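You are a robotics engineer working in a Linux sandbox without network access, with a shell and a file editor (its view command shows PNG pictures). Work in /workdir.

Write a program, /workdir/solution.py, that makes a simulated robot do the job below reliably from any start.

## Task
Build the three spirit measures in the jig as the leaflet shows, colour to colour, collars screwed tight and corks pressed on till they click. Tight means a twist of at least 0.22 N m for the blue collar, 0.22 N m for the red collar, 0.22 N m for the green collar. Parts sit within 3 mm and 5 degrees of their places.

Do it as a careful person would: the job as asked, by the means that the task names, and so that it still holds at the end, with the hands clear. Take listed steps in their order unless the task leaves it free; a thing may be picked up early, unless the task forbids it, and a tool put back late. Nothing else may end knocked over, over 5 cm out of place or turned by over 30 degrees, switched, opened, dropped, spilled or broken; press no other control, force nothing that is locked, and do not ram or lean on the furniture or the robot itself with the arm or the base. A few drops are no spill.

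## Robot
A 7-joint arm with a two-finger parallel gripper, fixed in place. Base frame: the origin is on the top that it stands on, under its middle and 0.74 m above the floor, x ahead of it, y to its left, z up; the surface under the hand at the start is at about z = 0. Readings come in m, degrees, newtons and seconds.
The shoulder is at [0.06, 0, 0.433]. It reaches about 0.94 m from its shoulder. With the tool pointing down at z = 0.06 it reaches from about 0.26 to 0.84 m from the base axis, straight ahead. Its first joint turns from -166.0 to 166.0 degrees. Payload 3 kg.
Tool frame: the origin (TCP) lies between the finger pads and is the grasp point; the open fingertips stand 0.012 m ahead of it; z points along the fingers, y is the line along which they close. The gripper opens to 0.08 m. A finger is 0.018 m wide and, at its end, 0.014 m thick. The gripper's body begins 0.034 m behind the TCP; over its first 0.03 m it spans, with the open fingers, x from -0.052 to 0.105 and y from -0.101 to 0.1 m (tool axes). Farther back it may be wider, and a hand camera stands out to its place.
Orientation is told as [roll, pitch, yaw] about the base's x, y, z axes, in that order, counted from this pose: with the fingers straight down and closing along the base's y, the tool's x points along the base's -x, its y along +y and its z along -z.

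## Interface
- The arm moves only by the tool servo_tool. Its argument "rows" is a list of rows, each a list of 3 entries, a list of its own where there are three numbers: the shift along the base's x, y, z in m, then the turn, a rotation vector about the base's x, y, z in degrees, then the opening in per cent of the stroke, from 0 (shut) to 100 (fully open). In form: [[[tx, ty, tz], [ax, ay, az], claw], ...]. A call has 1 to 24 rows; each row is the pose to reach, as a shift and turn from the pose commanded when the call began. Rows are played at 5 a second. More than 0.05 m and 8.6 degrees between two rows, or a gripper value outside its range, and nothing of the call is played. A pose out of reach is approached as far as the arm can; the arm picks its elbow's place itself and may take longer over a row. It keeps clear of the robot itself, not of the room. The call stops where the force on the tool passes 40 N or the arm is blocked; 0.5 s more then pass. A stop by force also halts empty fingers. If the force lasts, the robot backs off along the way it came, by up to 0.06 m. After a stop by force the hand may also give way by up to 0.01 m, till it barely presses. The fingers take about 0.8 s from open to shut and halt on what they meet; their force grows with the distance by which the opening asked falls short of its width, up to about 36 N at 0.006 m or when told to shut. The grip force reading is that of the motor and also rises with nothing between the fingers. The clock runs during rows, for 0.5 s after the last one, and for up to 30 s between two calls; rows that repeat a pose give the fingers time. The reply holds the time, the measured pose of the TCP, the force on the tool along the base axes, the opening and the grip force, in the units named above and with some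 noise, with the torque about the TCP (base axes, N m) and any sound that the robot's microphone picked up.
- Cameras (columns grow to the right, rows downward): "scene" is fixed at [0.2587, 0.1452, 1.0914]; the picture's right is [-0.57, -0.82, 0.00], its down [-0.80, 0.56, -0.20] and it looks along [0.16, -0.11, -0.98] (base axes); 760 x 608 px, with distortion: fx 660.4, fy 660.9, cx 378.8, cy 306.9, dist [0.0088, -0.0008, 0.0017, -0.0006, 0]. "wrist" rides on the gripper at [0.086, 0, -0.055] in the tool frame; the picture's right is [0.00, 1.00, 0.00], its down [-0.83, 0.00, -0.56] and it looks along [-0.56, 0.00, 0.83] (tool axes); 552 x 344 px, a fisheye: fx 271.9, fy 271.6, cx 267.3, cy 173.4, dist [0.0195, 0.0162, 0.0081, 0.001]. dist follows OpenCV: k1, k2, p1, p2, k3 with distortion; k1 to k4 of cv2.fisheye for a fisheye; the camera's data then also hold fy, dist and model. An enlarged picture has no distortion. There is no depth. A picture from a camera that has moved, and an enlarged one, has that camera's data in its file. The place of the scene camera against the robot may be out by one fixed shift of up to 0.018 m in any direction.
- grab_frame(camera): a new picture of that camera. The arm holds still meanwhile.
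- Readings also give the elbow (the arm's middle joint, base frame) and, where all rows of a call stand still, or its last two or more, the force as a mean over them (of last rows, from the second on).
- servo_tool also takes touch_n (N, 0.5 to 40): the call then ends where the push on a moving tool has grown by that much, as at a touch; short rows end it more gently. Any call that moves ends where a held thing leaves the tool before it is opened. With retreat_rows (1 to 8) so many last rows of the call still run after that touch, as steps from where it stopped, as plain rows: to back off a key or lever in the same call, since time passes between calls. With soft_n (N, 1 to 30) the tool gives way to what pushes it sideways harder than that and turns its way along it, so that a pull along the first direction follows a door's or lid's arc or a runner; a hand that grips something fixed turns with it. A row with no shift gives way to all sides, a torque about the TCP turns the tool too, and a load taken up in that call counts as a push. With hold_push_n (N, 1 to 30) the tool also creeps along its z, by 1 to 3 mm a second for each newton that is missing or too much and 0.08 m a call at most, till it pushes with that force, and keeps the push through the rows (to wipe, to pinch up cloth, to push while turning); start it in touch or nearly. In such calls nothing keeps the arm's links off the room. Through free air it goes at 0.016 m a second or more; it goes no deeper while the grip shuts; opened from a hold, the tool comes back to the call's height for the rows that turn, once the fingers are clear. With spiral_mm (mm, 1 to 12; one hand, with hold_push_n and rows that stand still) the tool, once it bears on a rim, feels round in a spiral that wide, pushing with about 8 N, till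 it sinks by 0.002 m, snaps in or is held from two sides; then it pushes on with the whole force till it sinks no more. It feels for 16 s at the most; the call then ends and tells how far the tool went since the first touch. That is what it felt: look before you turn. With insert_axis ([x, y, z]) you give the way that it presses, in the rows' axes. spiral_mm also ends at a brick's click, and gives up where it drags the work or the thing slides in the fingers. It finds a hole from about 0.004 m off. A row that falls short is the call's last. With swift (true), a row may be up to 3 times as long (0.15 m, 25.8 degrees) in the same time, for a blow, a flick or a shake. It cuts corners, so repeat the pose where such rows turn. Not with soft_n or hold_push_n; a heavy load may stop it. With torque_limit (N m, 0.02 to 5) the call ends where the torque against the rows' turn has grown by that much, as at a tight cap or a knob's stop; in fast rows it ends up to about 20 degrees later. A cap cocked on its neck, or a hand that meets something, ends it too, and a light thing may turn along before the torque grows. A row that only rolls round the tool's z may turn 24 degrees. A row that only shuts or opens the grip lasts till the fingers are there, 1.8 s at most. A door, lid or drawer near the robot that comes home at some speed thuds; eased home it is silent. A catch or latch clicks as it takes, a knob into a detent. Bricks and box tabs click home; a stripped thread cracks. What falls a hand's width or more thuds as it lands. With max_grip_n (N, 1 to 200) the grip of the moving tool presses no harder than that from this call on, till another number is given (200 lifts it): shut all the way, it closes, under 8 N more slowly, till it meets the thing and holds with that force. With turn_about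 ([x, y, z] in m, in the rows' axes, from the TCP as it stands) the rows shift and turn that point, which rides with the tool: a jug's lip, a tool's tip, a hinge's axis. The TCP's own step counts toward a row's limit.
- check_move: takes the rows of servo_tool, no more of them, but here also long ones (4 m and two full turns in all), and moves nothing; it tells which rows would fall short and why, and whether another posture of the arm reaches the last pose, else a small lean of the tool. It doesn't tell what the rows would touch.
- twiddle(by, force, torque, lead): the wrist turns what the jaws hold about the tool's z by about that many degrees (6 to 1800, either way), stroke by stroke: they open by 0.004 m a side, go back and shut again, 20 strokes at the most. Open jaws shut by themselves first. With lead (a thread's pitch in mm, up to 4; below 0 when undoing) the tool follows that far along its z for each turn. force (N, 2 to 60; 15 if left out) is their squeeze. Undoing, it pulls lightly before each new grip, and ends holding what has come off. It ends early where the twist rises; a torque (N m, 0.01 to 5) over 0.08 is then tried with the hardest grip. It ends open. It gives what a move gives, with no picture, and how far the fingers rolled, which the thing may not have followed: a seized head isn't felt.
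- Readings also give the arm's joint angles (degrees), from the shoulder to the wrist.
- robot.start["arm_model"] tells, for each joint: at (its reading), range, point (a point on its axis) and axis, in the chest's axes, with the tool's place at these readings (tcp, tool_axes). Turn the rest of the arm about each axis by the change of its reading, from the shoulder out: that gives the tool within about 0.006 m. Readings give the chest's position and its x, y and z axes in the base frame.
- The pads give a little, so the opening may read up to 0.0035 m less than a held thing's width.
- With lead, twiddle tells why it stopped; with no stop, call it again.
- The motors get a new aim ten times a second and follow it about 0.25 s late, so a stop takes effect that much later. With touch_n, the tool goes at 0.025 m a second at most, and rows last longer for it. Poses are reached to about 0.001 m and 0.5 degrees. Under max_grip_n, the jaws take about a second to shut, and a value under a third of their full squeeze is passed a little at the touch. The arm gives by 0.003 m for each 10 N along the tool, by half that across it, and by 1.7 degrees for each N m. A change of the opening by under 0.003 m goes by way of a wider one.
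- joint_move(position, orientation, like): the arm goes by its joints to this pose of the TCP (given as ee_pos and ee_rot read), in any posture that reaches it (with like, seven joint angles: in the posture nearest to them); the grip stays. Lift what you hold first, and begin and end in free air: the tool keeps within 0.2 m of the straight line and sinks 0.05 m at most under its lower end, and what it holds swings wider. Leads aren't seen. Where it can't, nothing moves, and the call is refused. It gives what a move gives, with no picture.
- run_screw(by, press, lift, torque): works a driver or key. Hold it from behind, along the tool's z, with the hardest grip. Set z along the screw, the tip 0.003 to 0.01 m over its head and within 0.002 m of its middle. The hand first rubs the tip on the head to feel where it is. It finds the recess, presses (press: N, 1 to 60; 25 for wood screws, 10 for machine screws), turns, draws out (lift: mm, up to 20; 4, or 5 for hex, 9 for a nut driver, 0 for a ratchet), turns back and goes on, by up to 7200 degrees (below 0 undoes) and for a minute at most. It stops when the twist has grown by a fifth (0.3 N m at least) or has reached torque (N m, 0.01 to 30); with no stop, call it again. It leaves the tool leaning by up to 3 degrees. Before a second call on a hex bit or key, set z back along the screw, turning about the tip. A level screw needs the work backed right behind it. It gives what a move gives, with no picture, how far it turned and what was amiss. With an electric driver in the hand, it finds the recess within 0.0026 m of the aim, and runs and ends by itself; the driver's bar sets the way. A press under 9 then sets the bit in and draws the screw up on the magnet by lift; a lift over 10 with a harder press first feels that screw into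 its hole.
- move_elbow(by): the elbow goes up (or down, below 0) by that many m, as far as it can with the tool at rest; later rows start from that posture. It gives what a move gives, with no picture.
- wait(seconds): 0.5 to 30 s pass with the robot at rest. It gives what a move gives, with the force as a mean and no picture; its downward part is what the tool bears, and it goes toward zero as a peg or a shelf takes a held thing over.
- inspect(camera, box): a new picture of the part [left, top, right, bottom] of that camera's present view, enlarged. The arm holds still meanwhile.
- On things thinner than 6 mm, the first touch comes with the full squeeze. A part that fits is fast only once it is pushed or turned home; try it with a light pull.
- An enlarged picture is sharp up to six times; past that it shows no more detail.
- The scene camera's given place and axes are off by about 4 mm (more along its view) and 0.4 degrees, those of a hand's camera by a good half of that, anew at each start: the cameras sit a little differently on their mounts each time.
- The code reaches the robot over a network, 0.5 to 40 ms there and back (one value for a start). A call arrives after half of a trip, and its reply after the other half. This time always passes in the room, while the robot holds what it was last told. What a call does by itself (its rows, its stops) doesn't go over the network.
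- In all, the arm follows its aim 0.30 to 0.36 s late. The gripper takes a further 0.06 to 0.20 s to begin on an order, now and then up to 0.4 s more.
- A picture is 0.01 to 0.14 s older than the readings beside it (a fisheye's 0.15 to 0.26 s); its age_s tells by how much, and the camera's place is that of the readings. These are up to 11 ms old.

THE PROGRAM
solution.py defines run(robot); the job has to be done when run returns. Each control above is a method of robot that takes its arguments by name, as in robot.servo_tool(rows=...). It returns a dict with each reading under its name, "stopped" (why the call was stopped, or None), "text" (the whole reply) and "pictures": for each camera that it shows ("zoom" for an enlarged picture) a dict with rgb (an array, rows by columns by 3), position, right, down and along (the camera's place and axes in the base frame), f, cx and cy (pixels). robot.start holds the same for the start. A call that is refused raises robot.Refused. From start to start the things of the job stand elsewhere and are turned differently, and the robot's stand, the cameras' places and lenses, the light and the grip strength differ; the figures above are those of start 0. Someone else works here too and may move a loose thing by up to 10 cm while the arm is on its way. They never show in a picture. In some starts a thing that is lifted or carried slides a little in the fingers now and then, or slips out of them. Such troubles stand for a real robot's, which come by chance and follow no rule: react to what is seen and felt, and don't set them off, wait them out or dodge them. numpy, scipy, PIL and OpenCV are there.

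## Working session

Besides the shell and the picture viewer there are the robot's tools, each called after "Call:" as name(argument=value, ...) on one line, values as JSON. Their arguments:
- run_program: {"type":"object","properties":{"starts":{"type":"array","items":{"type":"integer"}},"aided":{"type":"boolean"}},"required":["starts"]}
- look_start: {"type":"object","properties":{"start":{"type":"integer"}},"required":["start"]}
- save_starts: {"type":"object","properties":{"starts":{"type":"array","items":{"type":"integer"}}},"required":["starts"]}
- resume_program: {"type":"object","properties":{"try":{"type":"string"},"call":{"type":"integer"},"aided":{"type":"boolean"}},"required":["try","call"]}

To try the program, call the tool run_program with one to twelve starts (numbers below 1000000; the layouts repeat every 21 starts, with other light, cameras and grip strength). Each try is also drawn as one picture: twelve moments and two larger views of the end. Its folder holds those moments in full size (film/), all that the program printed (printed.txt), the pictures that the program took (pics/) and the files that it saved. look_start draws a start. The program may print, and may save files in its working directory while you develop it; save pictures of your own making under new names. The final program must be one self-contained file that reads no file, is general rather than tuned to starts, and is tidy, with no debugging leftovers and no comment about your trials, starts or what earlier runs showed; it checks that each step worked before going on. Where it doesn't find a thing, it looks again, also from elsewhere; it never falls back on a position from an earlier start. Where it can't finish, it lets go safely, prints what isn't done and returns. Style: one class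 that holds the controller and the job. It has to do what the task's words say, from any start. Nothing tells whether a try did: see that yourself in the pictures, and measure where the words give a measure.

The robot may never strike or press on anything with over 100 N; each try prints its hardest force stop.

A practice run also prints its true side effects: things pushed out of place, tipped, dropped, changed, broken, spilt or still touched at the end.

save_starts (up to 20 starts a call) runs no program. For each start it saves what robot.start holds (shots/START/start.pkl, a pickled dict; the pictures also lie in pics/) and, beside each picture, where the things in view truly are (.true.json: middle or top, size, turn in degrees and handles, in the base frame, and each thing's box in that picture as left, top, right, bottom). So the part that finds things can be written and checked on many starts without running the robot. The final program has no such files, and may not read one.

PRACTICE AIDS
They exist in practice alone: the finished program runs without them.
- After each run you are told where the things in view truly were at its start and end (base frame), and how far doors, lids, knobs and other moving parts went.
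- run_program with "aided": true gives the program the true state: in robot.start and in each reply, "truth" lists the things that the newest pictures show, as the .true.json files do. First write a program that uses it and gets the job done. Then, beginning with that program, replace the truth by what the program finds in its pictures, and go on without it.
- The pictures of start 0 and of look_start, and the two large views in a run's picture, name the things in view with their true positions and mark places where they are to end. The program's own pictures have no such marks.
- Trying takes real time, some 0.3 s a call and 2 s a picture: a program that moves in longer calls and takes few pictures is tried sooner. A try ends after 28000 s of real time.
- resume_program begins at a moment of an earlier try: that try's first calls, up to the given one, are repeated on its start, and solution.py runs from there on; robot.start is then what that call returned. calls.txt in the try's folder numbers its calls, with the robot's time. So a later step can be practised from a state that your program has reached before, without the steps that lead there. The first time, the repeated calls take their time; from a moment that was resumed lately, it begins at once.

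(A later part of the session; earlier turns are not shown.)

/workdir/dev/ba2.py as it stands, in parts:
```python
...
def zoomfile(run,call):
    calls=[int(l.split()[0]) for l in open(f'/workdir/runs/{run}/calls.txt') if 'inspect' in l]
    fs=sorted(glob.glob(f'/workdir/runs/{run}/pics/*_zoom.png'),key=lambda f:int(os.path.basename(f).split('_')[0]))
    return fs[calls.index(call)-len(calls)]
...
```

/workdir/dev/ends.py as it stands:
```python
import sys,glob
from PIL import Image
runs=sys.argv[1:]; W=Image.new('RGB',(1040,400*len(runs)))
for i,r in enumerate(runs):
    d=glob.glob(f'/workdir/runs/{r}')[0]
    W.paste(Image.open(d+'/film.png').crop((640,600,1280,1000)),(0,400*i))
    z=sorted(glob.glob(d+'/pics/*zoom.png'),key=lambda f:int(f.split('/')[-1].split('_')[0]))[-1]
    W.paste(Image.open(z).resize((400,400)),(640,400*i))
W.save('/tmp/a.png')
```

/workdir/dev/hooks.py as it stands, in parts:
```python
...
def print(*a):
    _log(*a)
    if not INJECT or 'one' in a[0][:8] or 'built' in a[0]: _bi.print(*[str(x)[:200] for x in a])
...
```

```bash
cd /workdir/dev; python ends.py 044_start18 044_start19 044_start20 044_start59; grep -v "s \(servo_tool\|joint_move\|wait\|inspect\|twiddle\|grab_frame\)$" ../runs/044_start20/calls.txt | head; cat ../runs/044_start20/printed.txt;  sed -n 40,130p ../runs/044_start20/calls.txt | awk '{printf "%s:%s ", $1, substr($4,1,1)}'; echo; ls ../runs/044_start20/pics | grep png | sed 's/_zoom.png//g' | sort -n | head -50 | tr '\n' ' '; echo; awk '{printf "%s", substr($4,1,1)}' ../runs/044_start18/calls.txt | python -c "
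import sys,itertools
s=sys.stdin.read(); n=0
for k,g in itertools.groupby(s):
    l=len(list(g))
    if k=='s' and l>12: print(n+1,l,end='; ')
    n+=l"
```

```text
making room: the collar is not in the fingers
blue cork: the cork was not seen at its place
The three measures are built.
40:j 41:w 42:i 43:j 44:w 45:i 46:j 47:j 48:w 49:i 50:j 51:j 52:j 53:w 54:i 55:j 56:w 57:i 58:j 59:w 60:i 61:j 62:w 63:i 64:j 65:w 66:i 67:j 68:w 69:i 70:j 71:w 72:i 73:j 74:w 75:i 76:j 77:j 78:j 79:s 80:w 81:i 82:s 83:s 84:s 85:j 86:j 87:j 88:j 89:j 90:j 91:j 92:j 93:j 94:j 95:j 96:j 97:j 98:s 99:s 100:s 101:j 102:w 103:i 104:j 105:w 106:i 107:j 108:w 109:i 110:j 111:j 112:w 113:i 114:j 115:w 116:i 117:j 118:w 119:i 120:j 121:j 122:s 123:w 124:i 125:s 126:s 127:s 128:s 129:s 130:j 
000_scene.png 000_wrist.png 001_wrist.png 003_scene.png 006 010 014 017 021 024 028 031 035 038 044 049 053 058 064 068 071 075 078 082 086 089 097 123 126 130 135 138 142 148 162 173 179 209 219 227 257 279 288 303 312 318 338 348 353 375 
91 13; 244 26; 450 14; 563 121; 688 121; 813 121; 
```

View /tmp/a.png

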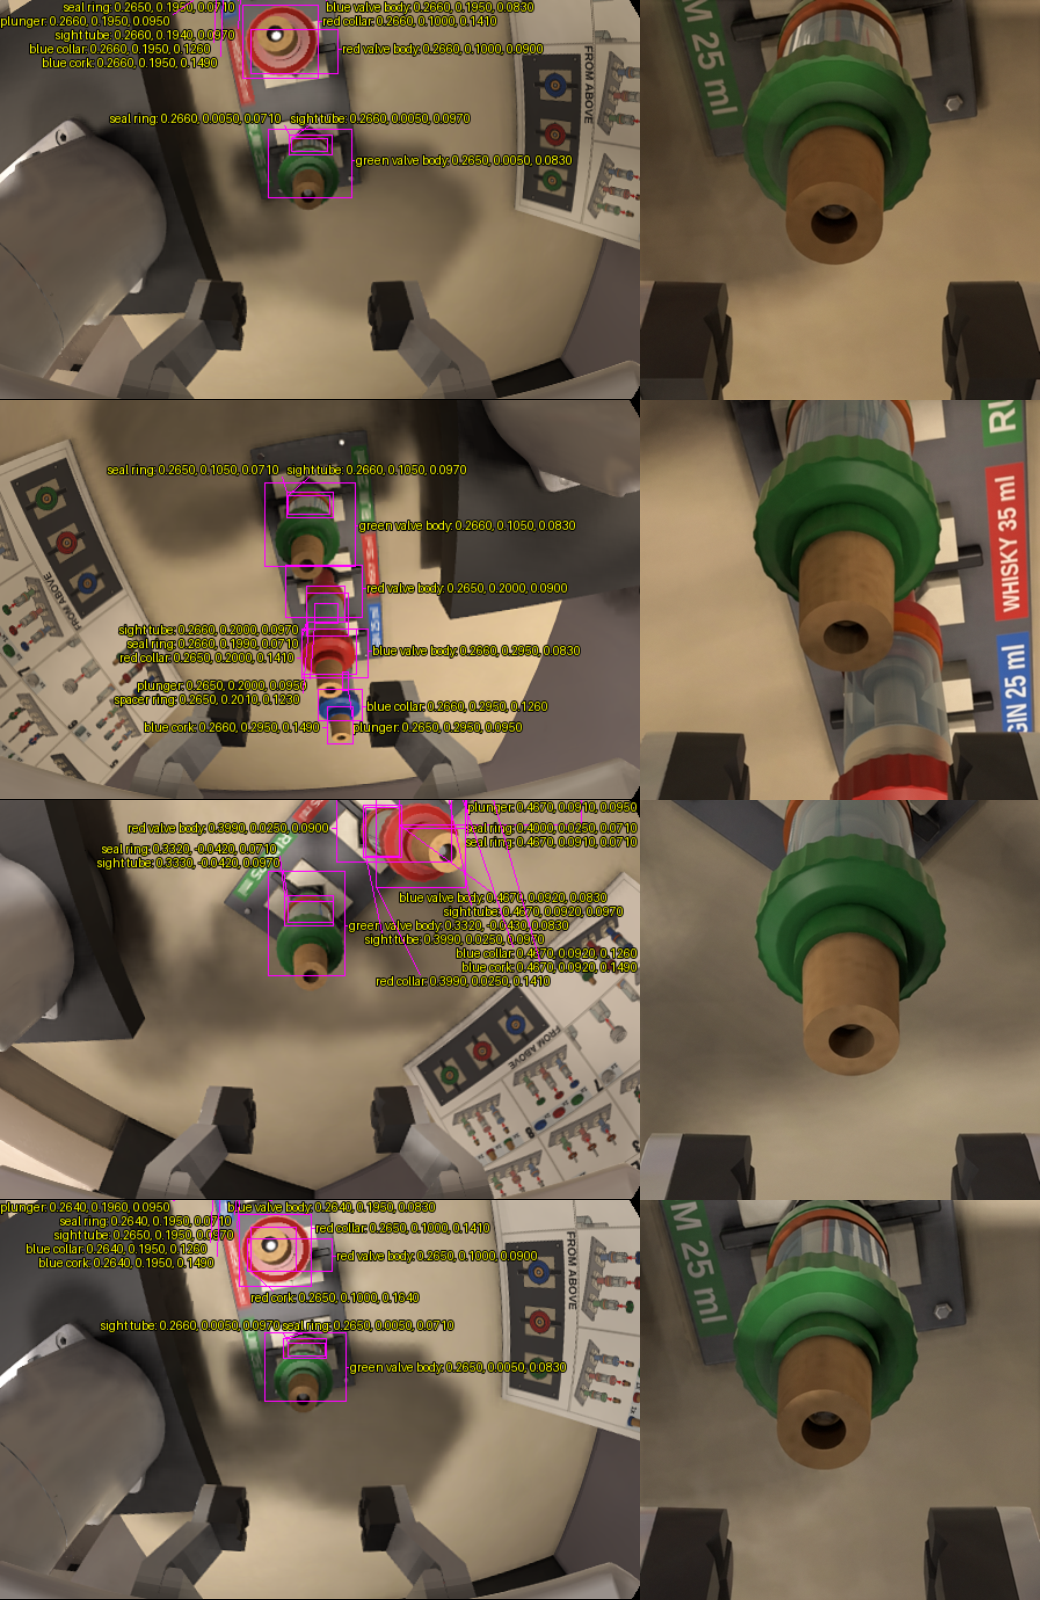

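```bash
cd /workdir; cat > solution.py <<'EOF'
def run(robot):
    s=robot.start
    print({k:s.get(k) for k in('t','ee_pos','ee_rot','contact_force','gripper_width','joint angles','stopped','heard')})
    print([l[:260] for l in s['text'].split('\n') if 'short' in l or 'stop' in l])
    r=robot.check_move(rows=[[[0,0,-0.005*i],[0,0,0],0] for i in (1,2,3)]); print(r['text'][:500])
EOF
sed -n 94,101p runs/044_start20/calls.txt | tr '\n' ';'; sed -n 560,568p runs/044_start18/calls.txt | tr '\n' ';'
```

```text
94 140.5 s joint_move;95 141.7 s joint_move;96 142.8 s joint_move;97 144.0 s joint_move;98 146.8 s servo_tool;99 148.1 s servo_tool;100 150.3 s servo_tool;101 151.9 s joint_move;560 810.2 s joint_move;561 811.4 s wait;562 811.4 s inspect;563 815.5 s servo_tool;564 816.4 s servo_tool;565 817.3 s servo_tool;566 818.2 s servo_tool;567 819.1 s servo_tool;568 820.0 s servo_tool;
```

Call:
resume_program(try="044_start20", call=98)

```text
start 20: the program ran to its end; ended at 147 s after 1 calls; force stops 1, the hardest at 40 N; side effects: none; picture: runs/045_start20/film.png
truly, at the start (base frame, m): blue valve body middle [0.572, 0.175, 0.075], turned 70.0 degrees; seal ring middle [0.653, 0.037, 0.004], turned -77.0 degrees; plunger middle [0.314, 0.107, 0.013], turned -35.0 degrees; sight tube middle [0.427, -0.16, 0.022], turned 27.0 degrees; red valve body middle [0.722, 0.254, 0.082], turned -129.0 degrees; seal ring middle [0.52, -0.009, 0.004], turned -124.0 degrees; plunger middle [0.724, 0.144, 0.013], turned -165.0 degrees; sight tube middle [-0.042, -0.225, 0.022], turned 152.0 degrees; spacer ring middle [0.342, -0.203, 0.011], turned -107.0 degrees; green valve body middle [0.375, 0.301, 0.075], turned 156.0 degrees; seal ring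 middle [0.589, 0.28, 0.004], turned 144.0 degrees; plunger middle [0.577, 0.027, 0.013], turned 142.0 degrees; sight tube middle [0.414, -0.241, 0.022], turned -16.0 degrees; blue collar middle [0.213, -0.256, 0.007], turned 128.0 degrees; blue cork middle [0.273, 0.052, 0.015], turned -136.0 degrees; red collar middle [0.457, -0.058, 0.007], turned 135.0 degrees
truly, at the end (base frame, m): blue valve body middle [0.572, 0.175, 0.075], turned 70.0 degrees; seal ring middle [0.653, 0.037, 0.004], turned -77.0 degrees; plunger middle [0.314, 0.107, 0.013], turned -35.0 degrees; sight tube middle [0.427, -0.16, 0.022], turned 27.0 degrees; red valve body middle [0.722, 0.254, 0.082], turned -129.0 degrees; seal ring middle [0.52, -0.009, 0.004], turned -124.0 degrees; plunger middle [0.724, 0.144, 0.013], turned -165.0 degrees; sight tube middle [-0.042, -0.225, 0.022], turned 152.0 degrees; spacer ring middle [0.342, -0.203, 0.011], turned -107.0 degrees; green valve body middle [0.375, 0.301, 0.075], turned 156.0 degrees; seal ring middle [0.589, 0.28, 0.004], turned 144.0 degrees; plunger middle [0.577, 0.027, 0.013], turned 142.0 degrees; sight tube middle [0.414, -0.241, 0.022], turned -16.0 degrees; blue collar middle [0.213, -0.256, 0.007], turned 128.0 degrees; blue cork middle [0.265, 0.127, 0.015], turned -124.0 degrees; red collar middle [0.457, -0.058, 0.007], turned 135.0 degrees
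{'t': 146.8, 'ee_pos': [0.3423, -0.3129, 0.0269], 'ee_rot': [0.1, 2.8, 60.0], 'contact_force': [0.5, -0.4, 0.6], 'gripper_width': 0.0001, 'joint angles': [-51.6, 41.0, -4.1, 138.0, -50.9, -0.1, -63.8], 'stopped': 'stopped in row 2: the force on the tool passed its limit at 40 N (the readings are from after the stop); the commanded pose is now the measured one', 'heard': None}
['stops so far: 1, the hardest at 40 N', 'stopped in row 2: the force on the tool passed its limit at 40 N (the readings are from after the stop); the commanded pose is now the measured one']
every row is in reach
```

Call:
resume_program(try="044_start18", call=566)

```text
start 18: the program ran to its end; ended at 818 s after 1 calls; force stops 0; side effects: ms glass whisky is still touched; picture: runs/046_start18/film.png
truly, at the start (base frame, m): blue valve body middle [0.249, 0.527, 0.075], turned -163.0 degrees; seal ring middle [0.423, 0.211, 0.004], turned 70.0 degrees; plunger middle [0.411, -0.018, 0.013], turned -104.0 degrees; sight tube middle [0.345, 0.184, 0.022], turned 72.0 degrees; red valve body middle [0.37, 0.417, 0.082], turned -84.0 degrees; seal ring middle [0.164, 0.4, 0.004], turned -166.0 degrees; plunger middle [0.472, 0.311, 0.013], turned 50.0 degrees; sight tube middle [0.549, -0.333, 0.022], turned 64.0 degrees; spacer ring middle [0.325, -0.116, 0.011], turned 88.0 degrees; green valve body middle [0.352, 0.318, 0.075], turned 102.0 degrees; seal ring middle [0.342, 0.511, 0.004], turned -143.0 degrees; plunger middle [0.497, 0.384, 0.013], turned 51.0 degrees; sight tube middle [0.466, -0.008, 0.022], turned -115.0 degrees; blue collar middle [0.326, -0.335, 0.007], turned 10.0 degrees; blue cork middle [0.597, -0.208, 0.015], turned 77.0 degrees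; red collar middle [0.413, 0.08, 0.007], turned -29.0 degrees
truly, at the end (base frame, m): blue valve body middle [0.266, 0.195, 0.083], turned 90.0 degrees; seal ring middle [0.265, 0.195, 0.071], turned -37.0 degrees; plunger middle [0.266, 0.195, 0.095], turned -154.0 degrees; sight tube middle [0.266, 0.195, 0.097], turned 71.0 degrees; red valve body middle [0.265, 0.1, 0.09], turned 90.0 degrees; seal ring middle [0.265, 0.1, 0.071], turned 145.0 degrees; plunger middle [0.265, 0.1, 0.095], turned 21.0 degrees; sight tube middle [0.266, 0.005, 0.117], turned -100.0 degrees; spacer ring middle [0.325, -0.116, 0.011], turned 88.0 degrees; green valve body middle [0.264, 0.005, 0.083], turned -91.0 degrees; seal ring middle [0.265, 0.005, 0.071], turned -138.0 degrees; plunger middle [0.264, 0.005, 0.095], turned 141.0 degrees; sight tube middle [0.266, 0.1, 0.097], turned -118.0 degrees; blue collar middle [0.326, -0.335, 0.007], turned 10.0 degrees; blue cork middle [0.597, -0.208, 0.015], turned 77.0 degrees; red collar middle [0.413, 0.08, 0.007], turned -29.0 degrees
{'t': 818.2, 'ee_pos': [0.2663, 0.0053, 0.1432], 'ee_rot': [0.0, -0.8, -139.9], 'contact_force': [0.0, -0.2, -0.9], 'gripper_width': 0.0351, 'joint angles': [-162.9, -12.2, 145.2, 167.1, -117.5, -7.0, -119.5], 'stopped': None, 'heard': None}
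['out of reach, approached as far as the arm can: row 1 (row 1: joint 1 at its end (1 is at the shoulder); short by 0.003 m and 0.0 degrees)']
would fall short: row 1, 2, 3 (row 1: joint 1 at its end (1 is at the shoulder); short by 0.003 m and 0.0 degrees; another posture of the arm reaches the last pose)
```

```bash
cp /workdir/dev/final_v6.py /workdir/solution.py
```

```text
(no output)
```

```bash
cd /workdir; cmp solution.py dev/final_v6.py && echo same; wc -l solution.py; ls runs | tail -8
```

```text
same
1667 solution.py
043_start17
043_start38
044_start18
044_start19
044_start20
044_start59
045_start20
046_start18
```

```bash
cd /workdir/dev/src; cat 20_arm* 45_consts* 50_motion*
```

```text
# ---------------------------------------------------------------- the arm

SHOULDER = np.array([0.06, 0.0, 0.433])
UPPER_ARM = np.array([0.0825, 0.0, 0.316])
FOREARM = np.array([-0.0825, 0.0, 0.384])
WRIST_OFFSET, TOOL_LENGTH = 0.088, 0.207
JOINT_LOW = np.array([-160, -95, -160, 35, -160, -29, -203])
JOINT_HIGH = np.array([160, 95, 160, 171, 160, 175, 113])
JOINT_WEIGHTS = np.array([1, 1, 0.7, 1, 0.7, 0.6, 0.3])
ROLLS = np.arange(JOINT_LOW[6], JOINT_HIGH[6], 3.0)
LINK_RADII = np.array([0.085, 0.07, 0.07, 0.07, 0.065, 0.065, 0.06])


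def arm_pose(q):
    """TCP position, tool axes and the centres of spheres round the links, for rows of joint angles."""
    upper = spin(Z, q[:, 0]) @ spin(Y, q[:, 1]) @ spin(Z, q[:, 2])
    fore = upper @ spin(Y, q[:, 3])
    hand = fore @ spin(Z, q[:, 4]) @ spin(Y, q[:, 5])
    elbow = SHOULDER + upper @ UPPER_ARM
    wrist = elbow + fore @ FOREARM
    flange = wrist - WRIST_OFFSET * hand[:, :, X]
    links = [elbow + share * (wrist - elbow) for share in (0, 0.3, 0.55, 0.8)]
    links += [wrist + 0.06 * hand[:, :, Y], wrist - 0.06 * hand[:, :, Y], flange]
    return flange + TOOL_LENGTH * hand[:, :, Z], hand @ spin(Z, q[:, 6]), np.stack(links, 1)


def cramp(q):
    """How near each joint is to its end: 0 well away, over 1 past it or with the arm folded onto the shoulder."""
    folding = 10 * np.sin(np.radians(q[..., 2:3])) ** 2 * np.eye(7)[3]
    room = np.minimum(q - JOINT_LOW, JOINT_HIGH - folding - q) / [15, 15, 15, 10, 15, 12, 20]
    return np.maximum(1 - room, 0)


def strain(q):
    """How awkward postures are; infinite where they don't exist or leave the joints' range."""
    cost = (cramp(q) ** 2).sum(-1) + (q[..., 2] / 70) ** 2 + 0.3 * np.sin(np.radians(q[..., 4] / 2)) ** 2
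    return np.where((cramp(q) <= 1).all(-1), cost, np.inf)


def postures(p, R):
    """Joint angles for a tool pose: one row for each roll of the last joint and each bend of the wrist."""
    roll, bend = np.tile(ROLLS, 2), np.repeat([1, -1], len(ROLLS))
    hand = R @ spin(Z, -roll)
    reach = p - TOOL_LENGTH * R[:, Z] + WRIST_OFFSET * hand[:, :, X] - SHOULDER
    a, b = np.linalg.norm(UPPER_ARM), np.linalg.norm(FOREARM)
    with np.errstate(invalid="ignore"):
        q4 = np.arccos(((reach ** 2).sum(1) - a * a - b * b) / (2 * a * b))
        q4 = np.degrees(q4 + np.arcsin(UPPER_ARM[X] / a) - np.arcsin(FOREARM[X] / b))
        in_fore = spin(Y, -q4) @ UPPER_ARM + FOREARM
        in_hand = np.einsum("nij,ni->nj", hand, reach)
        q6 = bend * np.arccos(in_fore[:, Z] / np.hypot(in_hand[:, X], in_hand[:, Z]))
        q6 = (np.degrees(q6 + np.arctan2(-in_hand[:, X], in_hand[:, Z])) + 90) % 360 - 90
    across = np.einsum("nij,nj->ni", spin(Y, q6), in_hand) * np.sign(in_fore[:, :1])
    q5 = np.degrees(np.arctan2(-across[:, Y], across[:, X]))
    upper = hand @ spin(Y, -q6) @ spin(Z, -q5) @ spin(Y, -q4)
    ways = []
    for side in (1, -1):
        shoulder = [np.arctan2(side * upper[:, Y, Z], side * upper[:, X, Z]),
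                    side * np.arccos(np.clip(upper[:, Z, Z], -1, 1)),
                    np.arctan2(side * upper[:, Z, Y], -side * upper[:, Z, X])]
        ways.append(np.column_stack([*np.degrees(shoulder), q4, q5, q6, roll]))
    return np.where((strain(ways[0]) <= strain(ways[1]))[:, None], *ways)


def lifted(q, rise):
    """The posture near q that has the tool higher up, turned as little as the joints allow."""
    (p,), (R,), _ = arm_pose(q[None])

    def misfit(trial):
        (there,), (axes,), _ = arm_pose(trial[None])
        return np.r_[(there - p - rise * UP) / 0.01, turn_between(R, axes) / 5, (trial - q) / 30]

    return least_squares(misfit, np.clip(q, JOINT_LOW, JOINT_HIGH), bounds=(JOINT_LOW, JOINT_HIGH), ftol=0.01).x


def gliding(chain, track):
    """A chain of postures bent so that the TCP follows a track; the tool takes its last lean early and keeps it."""
    first, last = arm_pose(chain[[0, -1]])[1][:, Z]
    ups = unit(first + np.minimum(np.linspace(0, 4, len(chain)), 1)[:, None] * (last - first))

    def whole(inner):
        return np.vstack([chain[0], inner.reshape(-1, 7), chain[-1]])

    def misfit(inner):
        q = whole(inner)
        p, R, _ = arm_pose(q)
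        strides = np.diff(q, axis=0, prepend=q[:1]) * JOINT_WEIGHTS
        discomfort = 3 * cramp(q) + 8 * cramp(q) ** 6
        return np.hstack([(p - track) / 0.015, (R[:, Z] - ups) / 0.03, strides / 8, discomfort]).ravel()

    involved = np.eye(len(chain), len(chain) - 2, -1) + np.eye(len(chain), len(chain) - 2, -2)
    return whole(least_squares(misfit, chain[1:-1].ravel(), ftol=0.003, max_nfev=60,
                               jac_sparsity=np.kron(involved, np.ones((20, 7)))).x)


def joint_distance(a, b):
    return np.linalg.norm((a - b) * JOINT_WEIGHTS, axis=-1)


FULL_OPENING = 0.08
FULL_GRIP, LIGHT_GRIP = 200, 2
CAMERA_PITCH = 29
MOUNT_DOUBT = [3 * MM, 3 * MM, 5 * MM, 0.4, 0.4, 0.4]
SURVEY_AIMS = [(0.18, -0.38), (-0.08, -0.38), (-0.08, -0.13), (0.17, -0.13),
               (0.17, 0.13), (-0.08, 0.13), (-0.08, 0.38), (0.18, 0.38)]
SPOTS_ON_JIG = [(x, y, JIG_FLOOR if x else JIG_TOP) for x in (-0.05, 0, 0.045) for y in np.linspace(-0.14, 0.14, 7)]
GRASP_TILTS = (0, 12, -12, 22, -20, 32, 46, -28, 39, 60)
CRAMPED_TILTS = (36, 28, 43, -24)
FEELING_BEARINGS = np.array([0, 180, 60, 240, 120, 300])
CONVINCING = 0.5
SAFE_HEIGHT, CLEAR_HEIGHT = 0.23, 0.36
FAR_OUT = 0.81
SEAL_FALL = 10 * MM
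COLLAR_TORQUE = 0.3
THREAD_PITCH = 1.25
ATTEMPTS, SAME_SETBACKS = 30, 5


# ---------------------------------------------------------------- the controller and the job

class MeasureBuilder:
    """Drives the arm, keeps a model of the table and works through the leaflet.

    A part is loose, the load (kept in the tool frame), on the stack of its measure, or the stray:
    let go, dropped or missed, and not seen again yet. A step that goes wrong raises RuntimeError.
    """

    def __init__(self, robot):
        self.robot = robot
        self.random = np.random.default_rng(1)
        self.stand = placed(ROBOT_STAND, ORIGIN, UPRIGHT)
        self.fixtures = [self.stand]
        self.jig = self.load = self.stray = None
        self.loose = []
        self.stacks = {colour: [] for colour in COLOURS}
        self.clicked = False
        self.mount = np.zeros(6)
        self.note(robot.start)
        self.opening = min(self.width, FULL_OPENING)
        lens = make_view(robot.grab_frame(camera="wrist")["pictures"]["wrist"])
        self.lens = changed(lens, eye=(lens.eye - self.p) @ self.R, axes=self.R.T @ lens.axes)

    # ------------------------------------------------------------ moving

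    def note(self, reply):
        self.reply = reply
        self.p = np.array(reply["ee_pos"], float)
        self.R = Rotation.from_euler("xyz", reply["ee_rot"], degrees=True).as_matrix() @ FINGERS_DOWN
        self.joints = np.array(reply["joint angles"], float)
        self.width = reply["gripper_width"]
        self.clicked |= any(sound in str(reply.get("heard")) for sound in ("snap", "click"))
        if self.load and (self.width < self.load.least_width or "left the tool" in str(reply.get("stopped"))):
            self.stray, self.load = self.carried(), None
            raise RuntimeError(f"the {self.stray.kind} is not in the fingers")

    def carried(self):
        """The load in the base frame."""
        return changed(self.load, p=self.p + self.R @ self.load.p, R=self.R @ self.load.R)

    def row(self, shift=ORIGIN, swing=ORIGIN):
        return [shift.tolist(), swing.tolist(), float(100 * self.opening / FULL_OPENING)]

    def servo(self, p, R=None, step=0.03, **options):
        """Moves the tool along a straight line; tells whether the robot ended the move early."""
        shift, swing = p - self.p, ORIGIN if R is None else turn_between(self.R, R)
        count = min(23, int(max(np.linalg.norm(shift) / step, np.linalg.norm(swing) / 8)) + 1)
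        rows = [self.row(shift * share, swing * share) for share in np.arange(1, count + 1) / count]
        self.note(self.robot.servo_tool(rows=rows + rows[-1:], **options))
        return bool(self.reply["stopped"])

    def move(self, p, R=None, **options):
        """A straight move that has to arrive."""
        if self.servo(p, R, **options):
            raise RuntimeError(f"a move was stopped: {self.reply['stopped']}")
        if np.linalg.norm(p - self.p) > 6 * MM:
            raise RuntimeError("a move fell short")

    def settle(self, p, R, tolerance):
        """Creeps up on a pose, since the joints stick a little."""
        for _ in range(15):
            error, twist = p - self.p, turn_between(self.R, R)
            if np.hypot(error[X], error[Y]) < tolerance and abs(error[Z]) < 2 * tolerance and max(abs(twist)) < 0.6:
                return
            self.move(self.p + error / 2, turn(twist / 2) @ self.R)

    def set_opening(self, opening, grip=FULL_GRIP):
        self.opening = min(opening, FULL_OPENING)
        self.note(self.robot.servo_tool(rows=[self.row()] * 2, max_grip_n=grip))

    def let_go(self):
        """Opens the fingers a little, easing the grip first so that it doesn't flick the part."""
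        self.set_opening(0, LIGHT_GRIP)
        self.stray, self.load = self.carried(), None
        self.set_opening(self.width + 12 * MM, LIGHT_GRIP)

    # ------------------------------------------------------------ planning

    def built(self):
        return [part for stack in self.stacks.values() for part in stack]

    def parts(self):
        return self.loose + self.built()

    def clearance(self, q, width, ignore=(), with_load=True):
        """For each row of joint angles, how far the arm, the hand and its load stay from everything else."""
        p, R, links = arm_pose(q)
        boxes, hand = hand_boxes(width), hand_skin(round(width, 3))
        load = skin_of(self.load) if with_load and self.load is not None else np.empty((0, 3))
        points = np.vstack([hand, load]) @ R.transpose(0, 2, 1) + p[:, None]
        at_tip = np.r_[hand[:, Z] > -25 * MM, np.ones(len(load))]
        gap = np.minimum((points[..., Z] + 15 * MM * at_tip).min(axis=1), (links[..., Z] - LINK_RADII).min(axis=1))
        for fixture in self.fixtures:
            near = gap_to(p, fixture) < 0.25
            gap = np.minimum(gap, (gap_to(links, fixture) - LINK_RADII).min(axis=1))
            gap[near] = np.minimum(gap[near], gap_to(points[near], fixture).min(axis=1))
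        others = [skin_of(part) for part in self.parts() if not any(part is skipped for skipped in ignore)]
        if others:
            others = cKDTree(np.vstack(others))
            gap = np.minimum(gap, (others.query(links)[0] - LINK_RADII).min(axis=1))
            if len(load):
                gap = np.minimum(gap, others.query(points[:, len(hand):])[0].min(axis=1) - 3 * MM)
            for i, near in enumerate(others.query_ball_point(p - 0.05 * R[:, :, Z], 0.17)):
                gap[i] = gap_to_boxes((others.data[near] - p[i]) @ R[i], boxes).min(initial=gap[i])
        return gap

    def cruising_height(self, p):
        """How high the TCP has to be to pass over loose parts that someone may have shifted."""
        hang = 15 * MM if self.load is None else np.linalg.norm(skin_of(self.load), axis=1).max()
        heights = [skin_of(part)[:, Z].max() - 0.8 * np.maximum(level_distance(p, part.p) - 0.15, 0)
                   for part in self.loose]
        return np.max([np.zeros(len(p)), *heights], axis=0) + hang + 15 * MM

    def rank(self, options, ignore=(), wanted=20 * MM):
        """The options whose path of poses the hand can follow at their opening without a touch, best first."""
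        feasible = []
        for option in options:
            q = np.stack([postures(p, R) for p, R in option.path])
            cost = strain(q).max(axis=0) + np.nan_to_num(joint_distance(q[0], self.joints)) / 150
            if np.isfinite(cost.min()):
                q = q[:, cost.argmin()]
                gap = self.clearance(q, option.opening, ignore, with_load=False).min()
                if gap > MM:
                    cost = option.cost + cost.min() + 6 * max(1 - gap / wanted, 0) ** 2 + (4 * MM / gap) ** 2
                    feasible.append(changed(option, joints=q[0], gap=gap, cost=cost))
        return by_cost(feasible)

    def waypoints(self, start, goal):
        """Postures to pass through: above both ends of a journey, and scattered between them."""
        ladders = [[start], [goal]]
        for ladder in ladders:
            for rise in (0.04, 0.05, 0.06, 0.08):
                ladder.append(lifted(ladder[-1], rise))
        first, last = ladders[0][-1], ladders[1][-1]
        scattered = first + self.random.uniform(0, 1, (300, 1)) * (last - first) + self.random.normal(0, 20, (300, 7))
        scattered = scattered[np.isfinite(strain(scattered))]
        steepest = np.argsort(arm_pose(scattered)[1][:, Z, Z])[:25]
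        return np.vstack([ladders[0][1:], ladders[1][1:], scattered[steepest]])

    def passable(self, goal, roomy):
        """A test of postures on the way to a goal; if roomy, it asks twice the gap and height over loose parts."""
        q = np.array([self.joints, goal])
        ends, end_gaps, margin = arm_pose(q)[0], self.clearance(q, self.width), 0.05 if roomy else 0.025

        def clear(q):
            p = arm_pose(q)[0]
            needed = np.minimum(0.6 * end_gaps, end_gaps - MM) + 3 * margin * np.linalg.norm(p[:, None] - ends, axis=-1)
            climb = ends[:, Z] - 0.02 + 0.7 * level_distance(p[:, None], ends)
            high = p[:, Z] >= np.minimum(climb.min(axis=1), self.cruising_height(p)) * roomy
            return high & (self.clearance(q, self.width) >= np.minimum(needed.min(axis=1), margin))

        return clear

    def table_spots(self):
        spots = table_grid(np.arange(-0.16, 0.25, 0.04), np.arange(-0.44, 0.45, 0.04)).reshape(-1, 3)
        return spots @ self.jig.R.T + self.jig.p

    def room_at(self, spots):
        """How far spots on the table are from the parts and from all that stands or hangs over it."""
        gaps = [gap_to(spots + height * UP, fixture) for fixture in self.fixtures for height in (0, 0.08)]
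        gaps += [level_distance(spots, centre_of(part)) - part.shape.radius for part in self.parts()]
        return np.min(gaps, axis=0)

    def lane(self, end):
        """A short track on the table, with one bend, that keeps to where it is bare."""
        bends = np.vstack([self.table_spots(), (self.p + end) / 2])
        legs = [np.linspace(self.p, bends, 12, axis=1, endpoint=False), np.linspace(bends, end, 12, axis=1)]
        lanes = np.concatenate(legs, axis=1) * [1, 1, 0]
        risk = 1 + 4 * np.clip(1 - self.room_at(lanes[:, 1:]) / 0.05, 0, 2)
        return lanes[(risk * level_distance(lanes[:, 1:], lanes[:, :-1])).sum(axis=1).argmin()]

    def carrying_route(self, goal):
        """Postures that take the load along a lane, low and level, so that it lands softly should it slip; or None."""
        end, clear = arm_pose(goal[None])[0][0], self.passable(goal, roomy=False)
        lane = self.lane(end)
        run = np.r_[0, np.cumsum(level_distance(lane[1:], lane[:-1]) + 1e-6)]
        steps = np.linspace(0, run[-1], int(max(run[-1] / 0.04, joint_distance(self.joints, goal) / 10)) + 3)
        track = np.column_stack([np.interp(steps, run, lane[:, i]) for i in (X, Y, Z)])
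        ramps = [p[Z] - 0.8 * np.maximum(level_distance(track, p) - 0.05, 0) for p in (self.p, end)]
        track[:, Z] = np.max([*ramps, self.cruising_height(track)], axis=0)
        chain = np.linspace(self.joints, goal, len(track))
        for _ in range(8):
            chain = gliding(chain, track)
            blocked = ~np.all([clear(q) for q in np.linspace(chain[:-1], chain[1:], 3, endpoint=False)], axis=0)
            if not blocked.any():
                return chain if cramp(chain[1:]).max() <= 1 else None
            track[:, Z] += 0.025 * np.minimum(np.convolve(blocked, [0.5, 1, 1, 0.5])[1:-1], 1)
        return None

    def route(self, goal, roomy):
        """The shortest chain of postures to the goal that keeps clear of everything, or None."""
        nodes, clear = np.vstack([self.joints, goal, self.waypoints(self.joints, goal)]), self.passable(goal, roomy)
        nodes = np.vstack([nodes[:2], nodes[2:][clear(nodes[2:])]])
        lengths = joint_distance(nodes[:, None], nodes[None]) + 10
        checked = set()
        for _ in range(80):
            distances, before = shortest_path(lengths, directed=False, indices=1, return_predecessors=True)
            if not np.isfinite(distances[0]):
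                break
            chain = [0]
            while chain[-1] != 1:
                chain.append(before[chain[-1]])
            for a, b in zip(chain, chain[1:]):
                if (a, b) not in checked:
                    if not clear(np.linspace(nodes[a], nodes[b], int(lengths[a, b] / 2.5))).all():
                        lengths[a, b] = lengths[b, a] = np.inf
                        break
                    checked.add((a, b))
            else:
                return nodes[chain]
        return None

    def hop(self, start, end):
        """Goes by the joints from one posture to the next, in two halves if the robot refuses; tells if it arrived."""
        (p,), (R,), links = arm_pose(end[None])
        angles = Rotation.from_matrix(R @ FINGERS_DOWN).as_euler("xyz", degrees=True)
        try:
            self.note(self.robot.joint_move(position=p.tolist(), orientation=angles.tolist(), like=end.tolist()))
        except self.robot.Refused:
            middle = (start + end) / 2
            return joint_distance(start, end) > 10 and self.hop(start, middle) and self.hop(middle, end)
        if self.reply["stopped"]:
            raise RuntimeError(f"a move was stopped: {self.reply['stopped']}")
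        return np.linalg.norm(arm_pose(self.joints[None])[2] - links, axis=-1).max() < 0.1

    def follow(self, chain):
        """Goes through the postures in hops short enough to stay on the lines between them; shorter with a load."""
        stride = 12 if self.load else 60
        legs = [np.linspace(a, b, int(joint_distance(a, b) / stride) + 2) for a, b in zip(chain, chain[1:])]
        return all(self.hop(start, end) for leg in legs for start, end in zip(leg, leg[1:]))

    def go_to_best(self, ranked):
        """Travels to the start of the first option that can be reached, and returns that option or None."""
        for option in ranked[:3] if self.load else ():
            chain = self.carrying_route(option.joints)
            if chain is not None and self.follow(chain):
                return option
        for attempt, option in enumerate((ranked[:5] * 4)[:10]):
            chain = self.route(option.joints, roomy=attempt < 2)
            if chain is not None and self.follow(chain):
                return option
        return None
```

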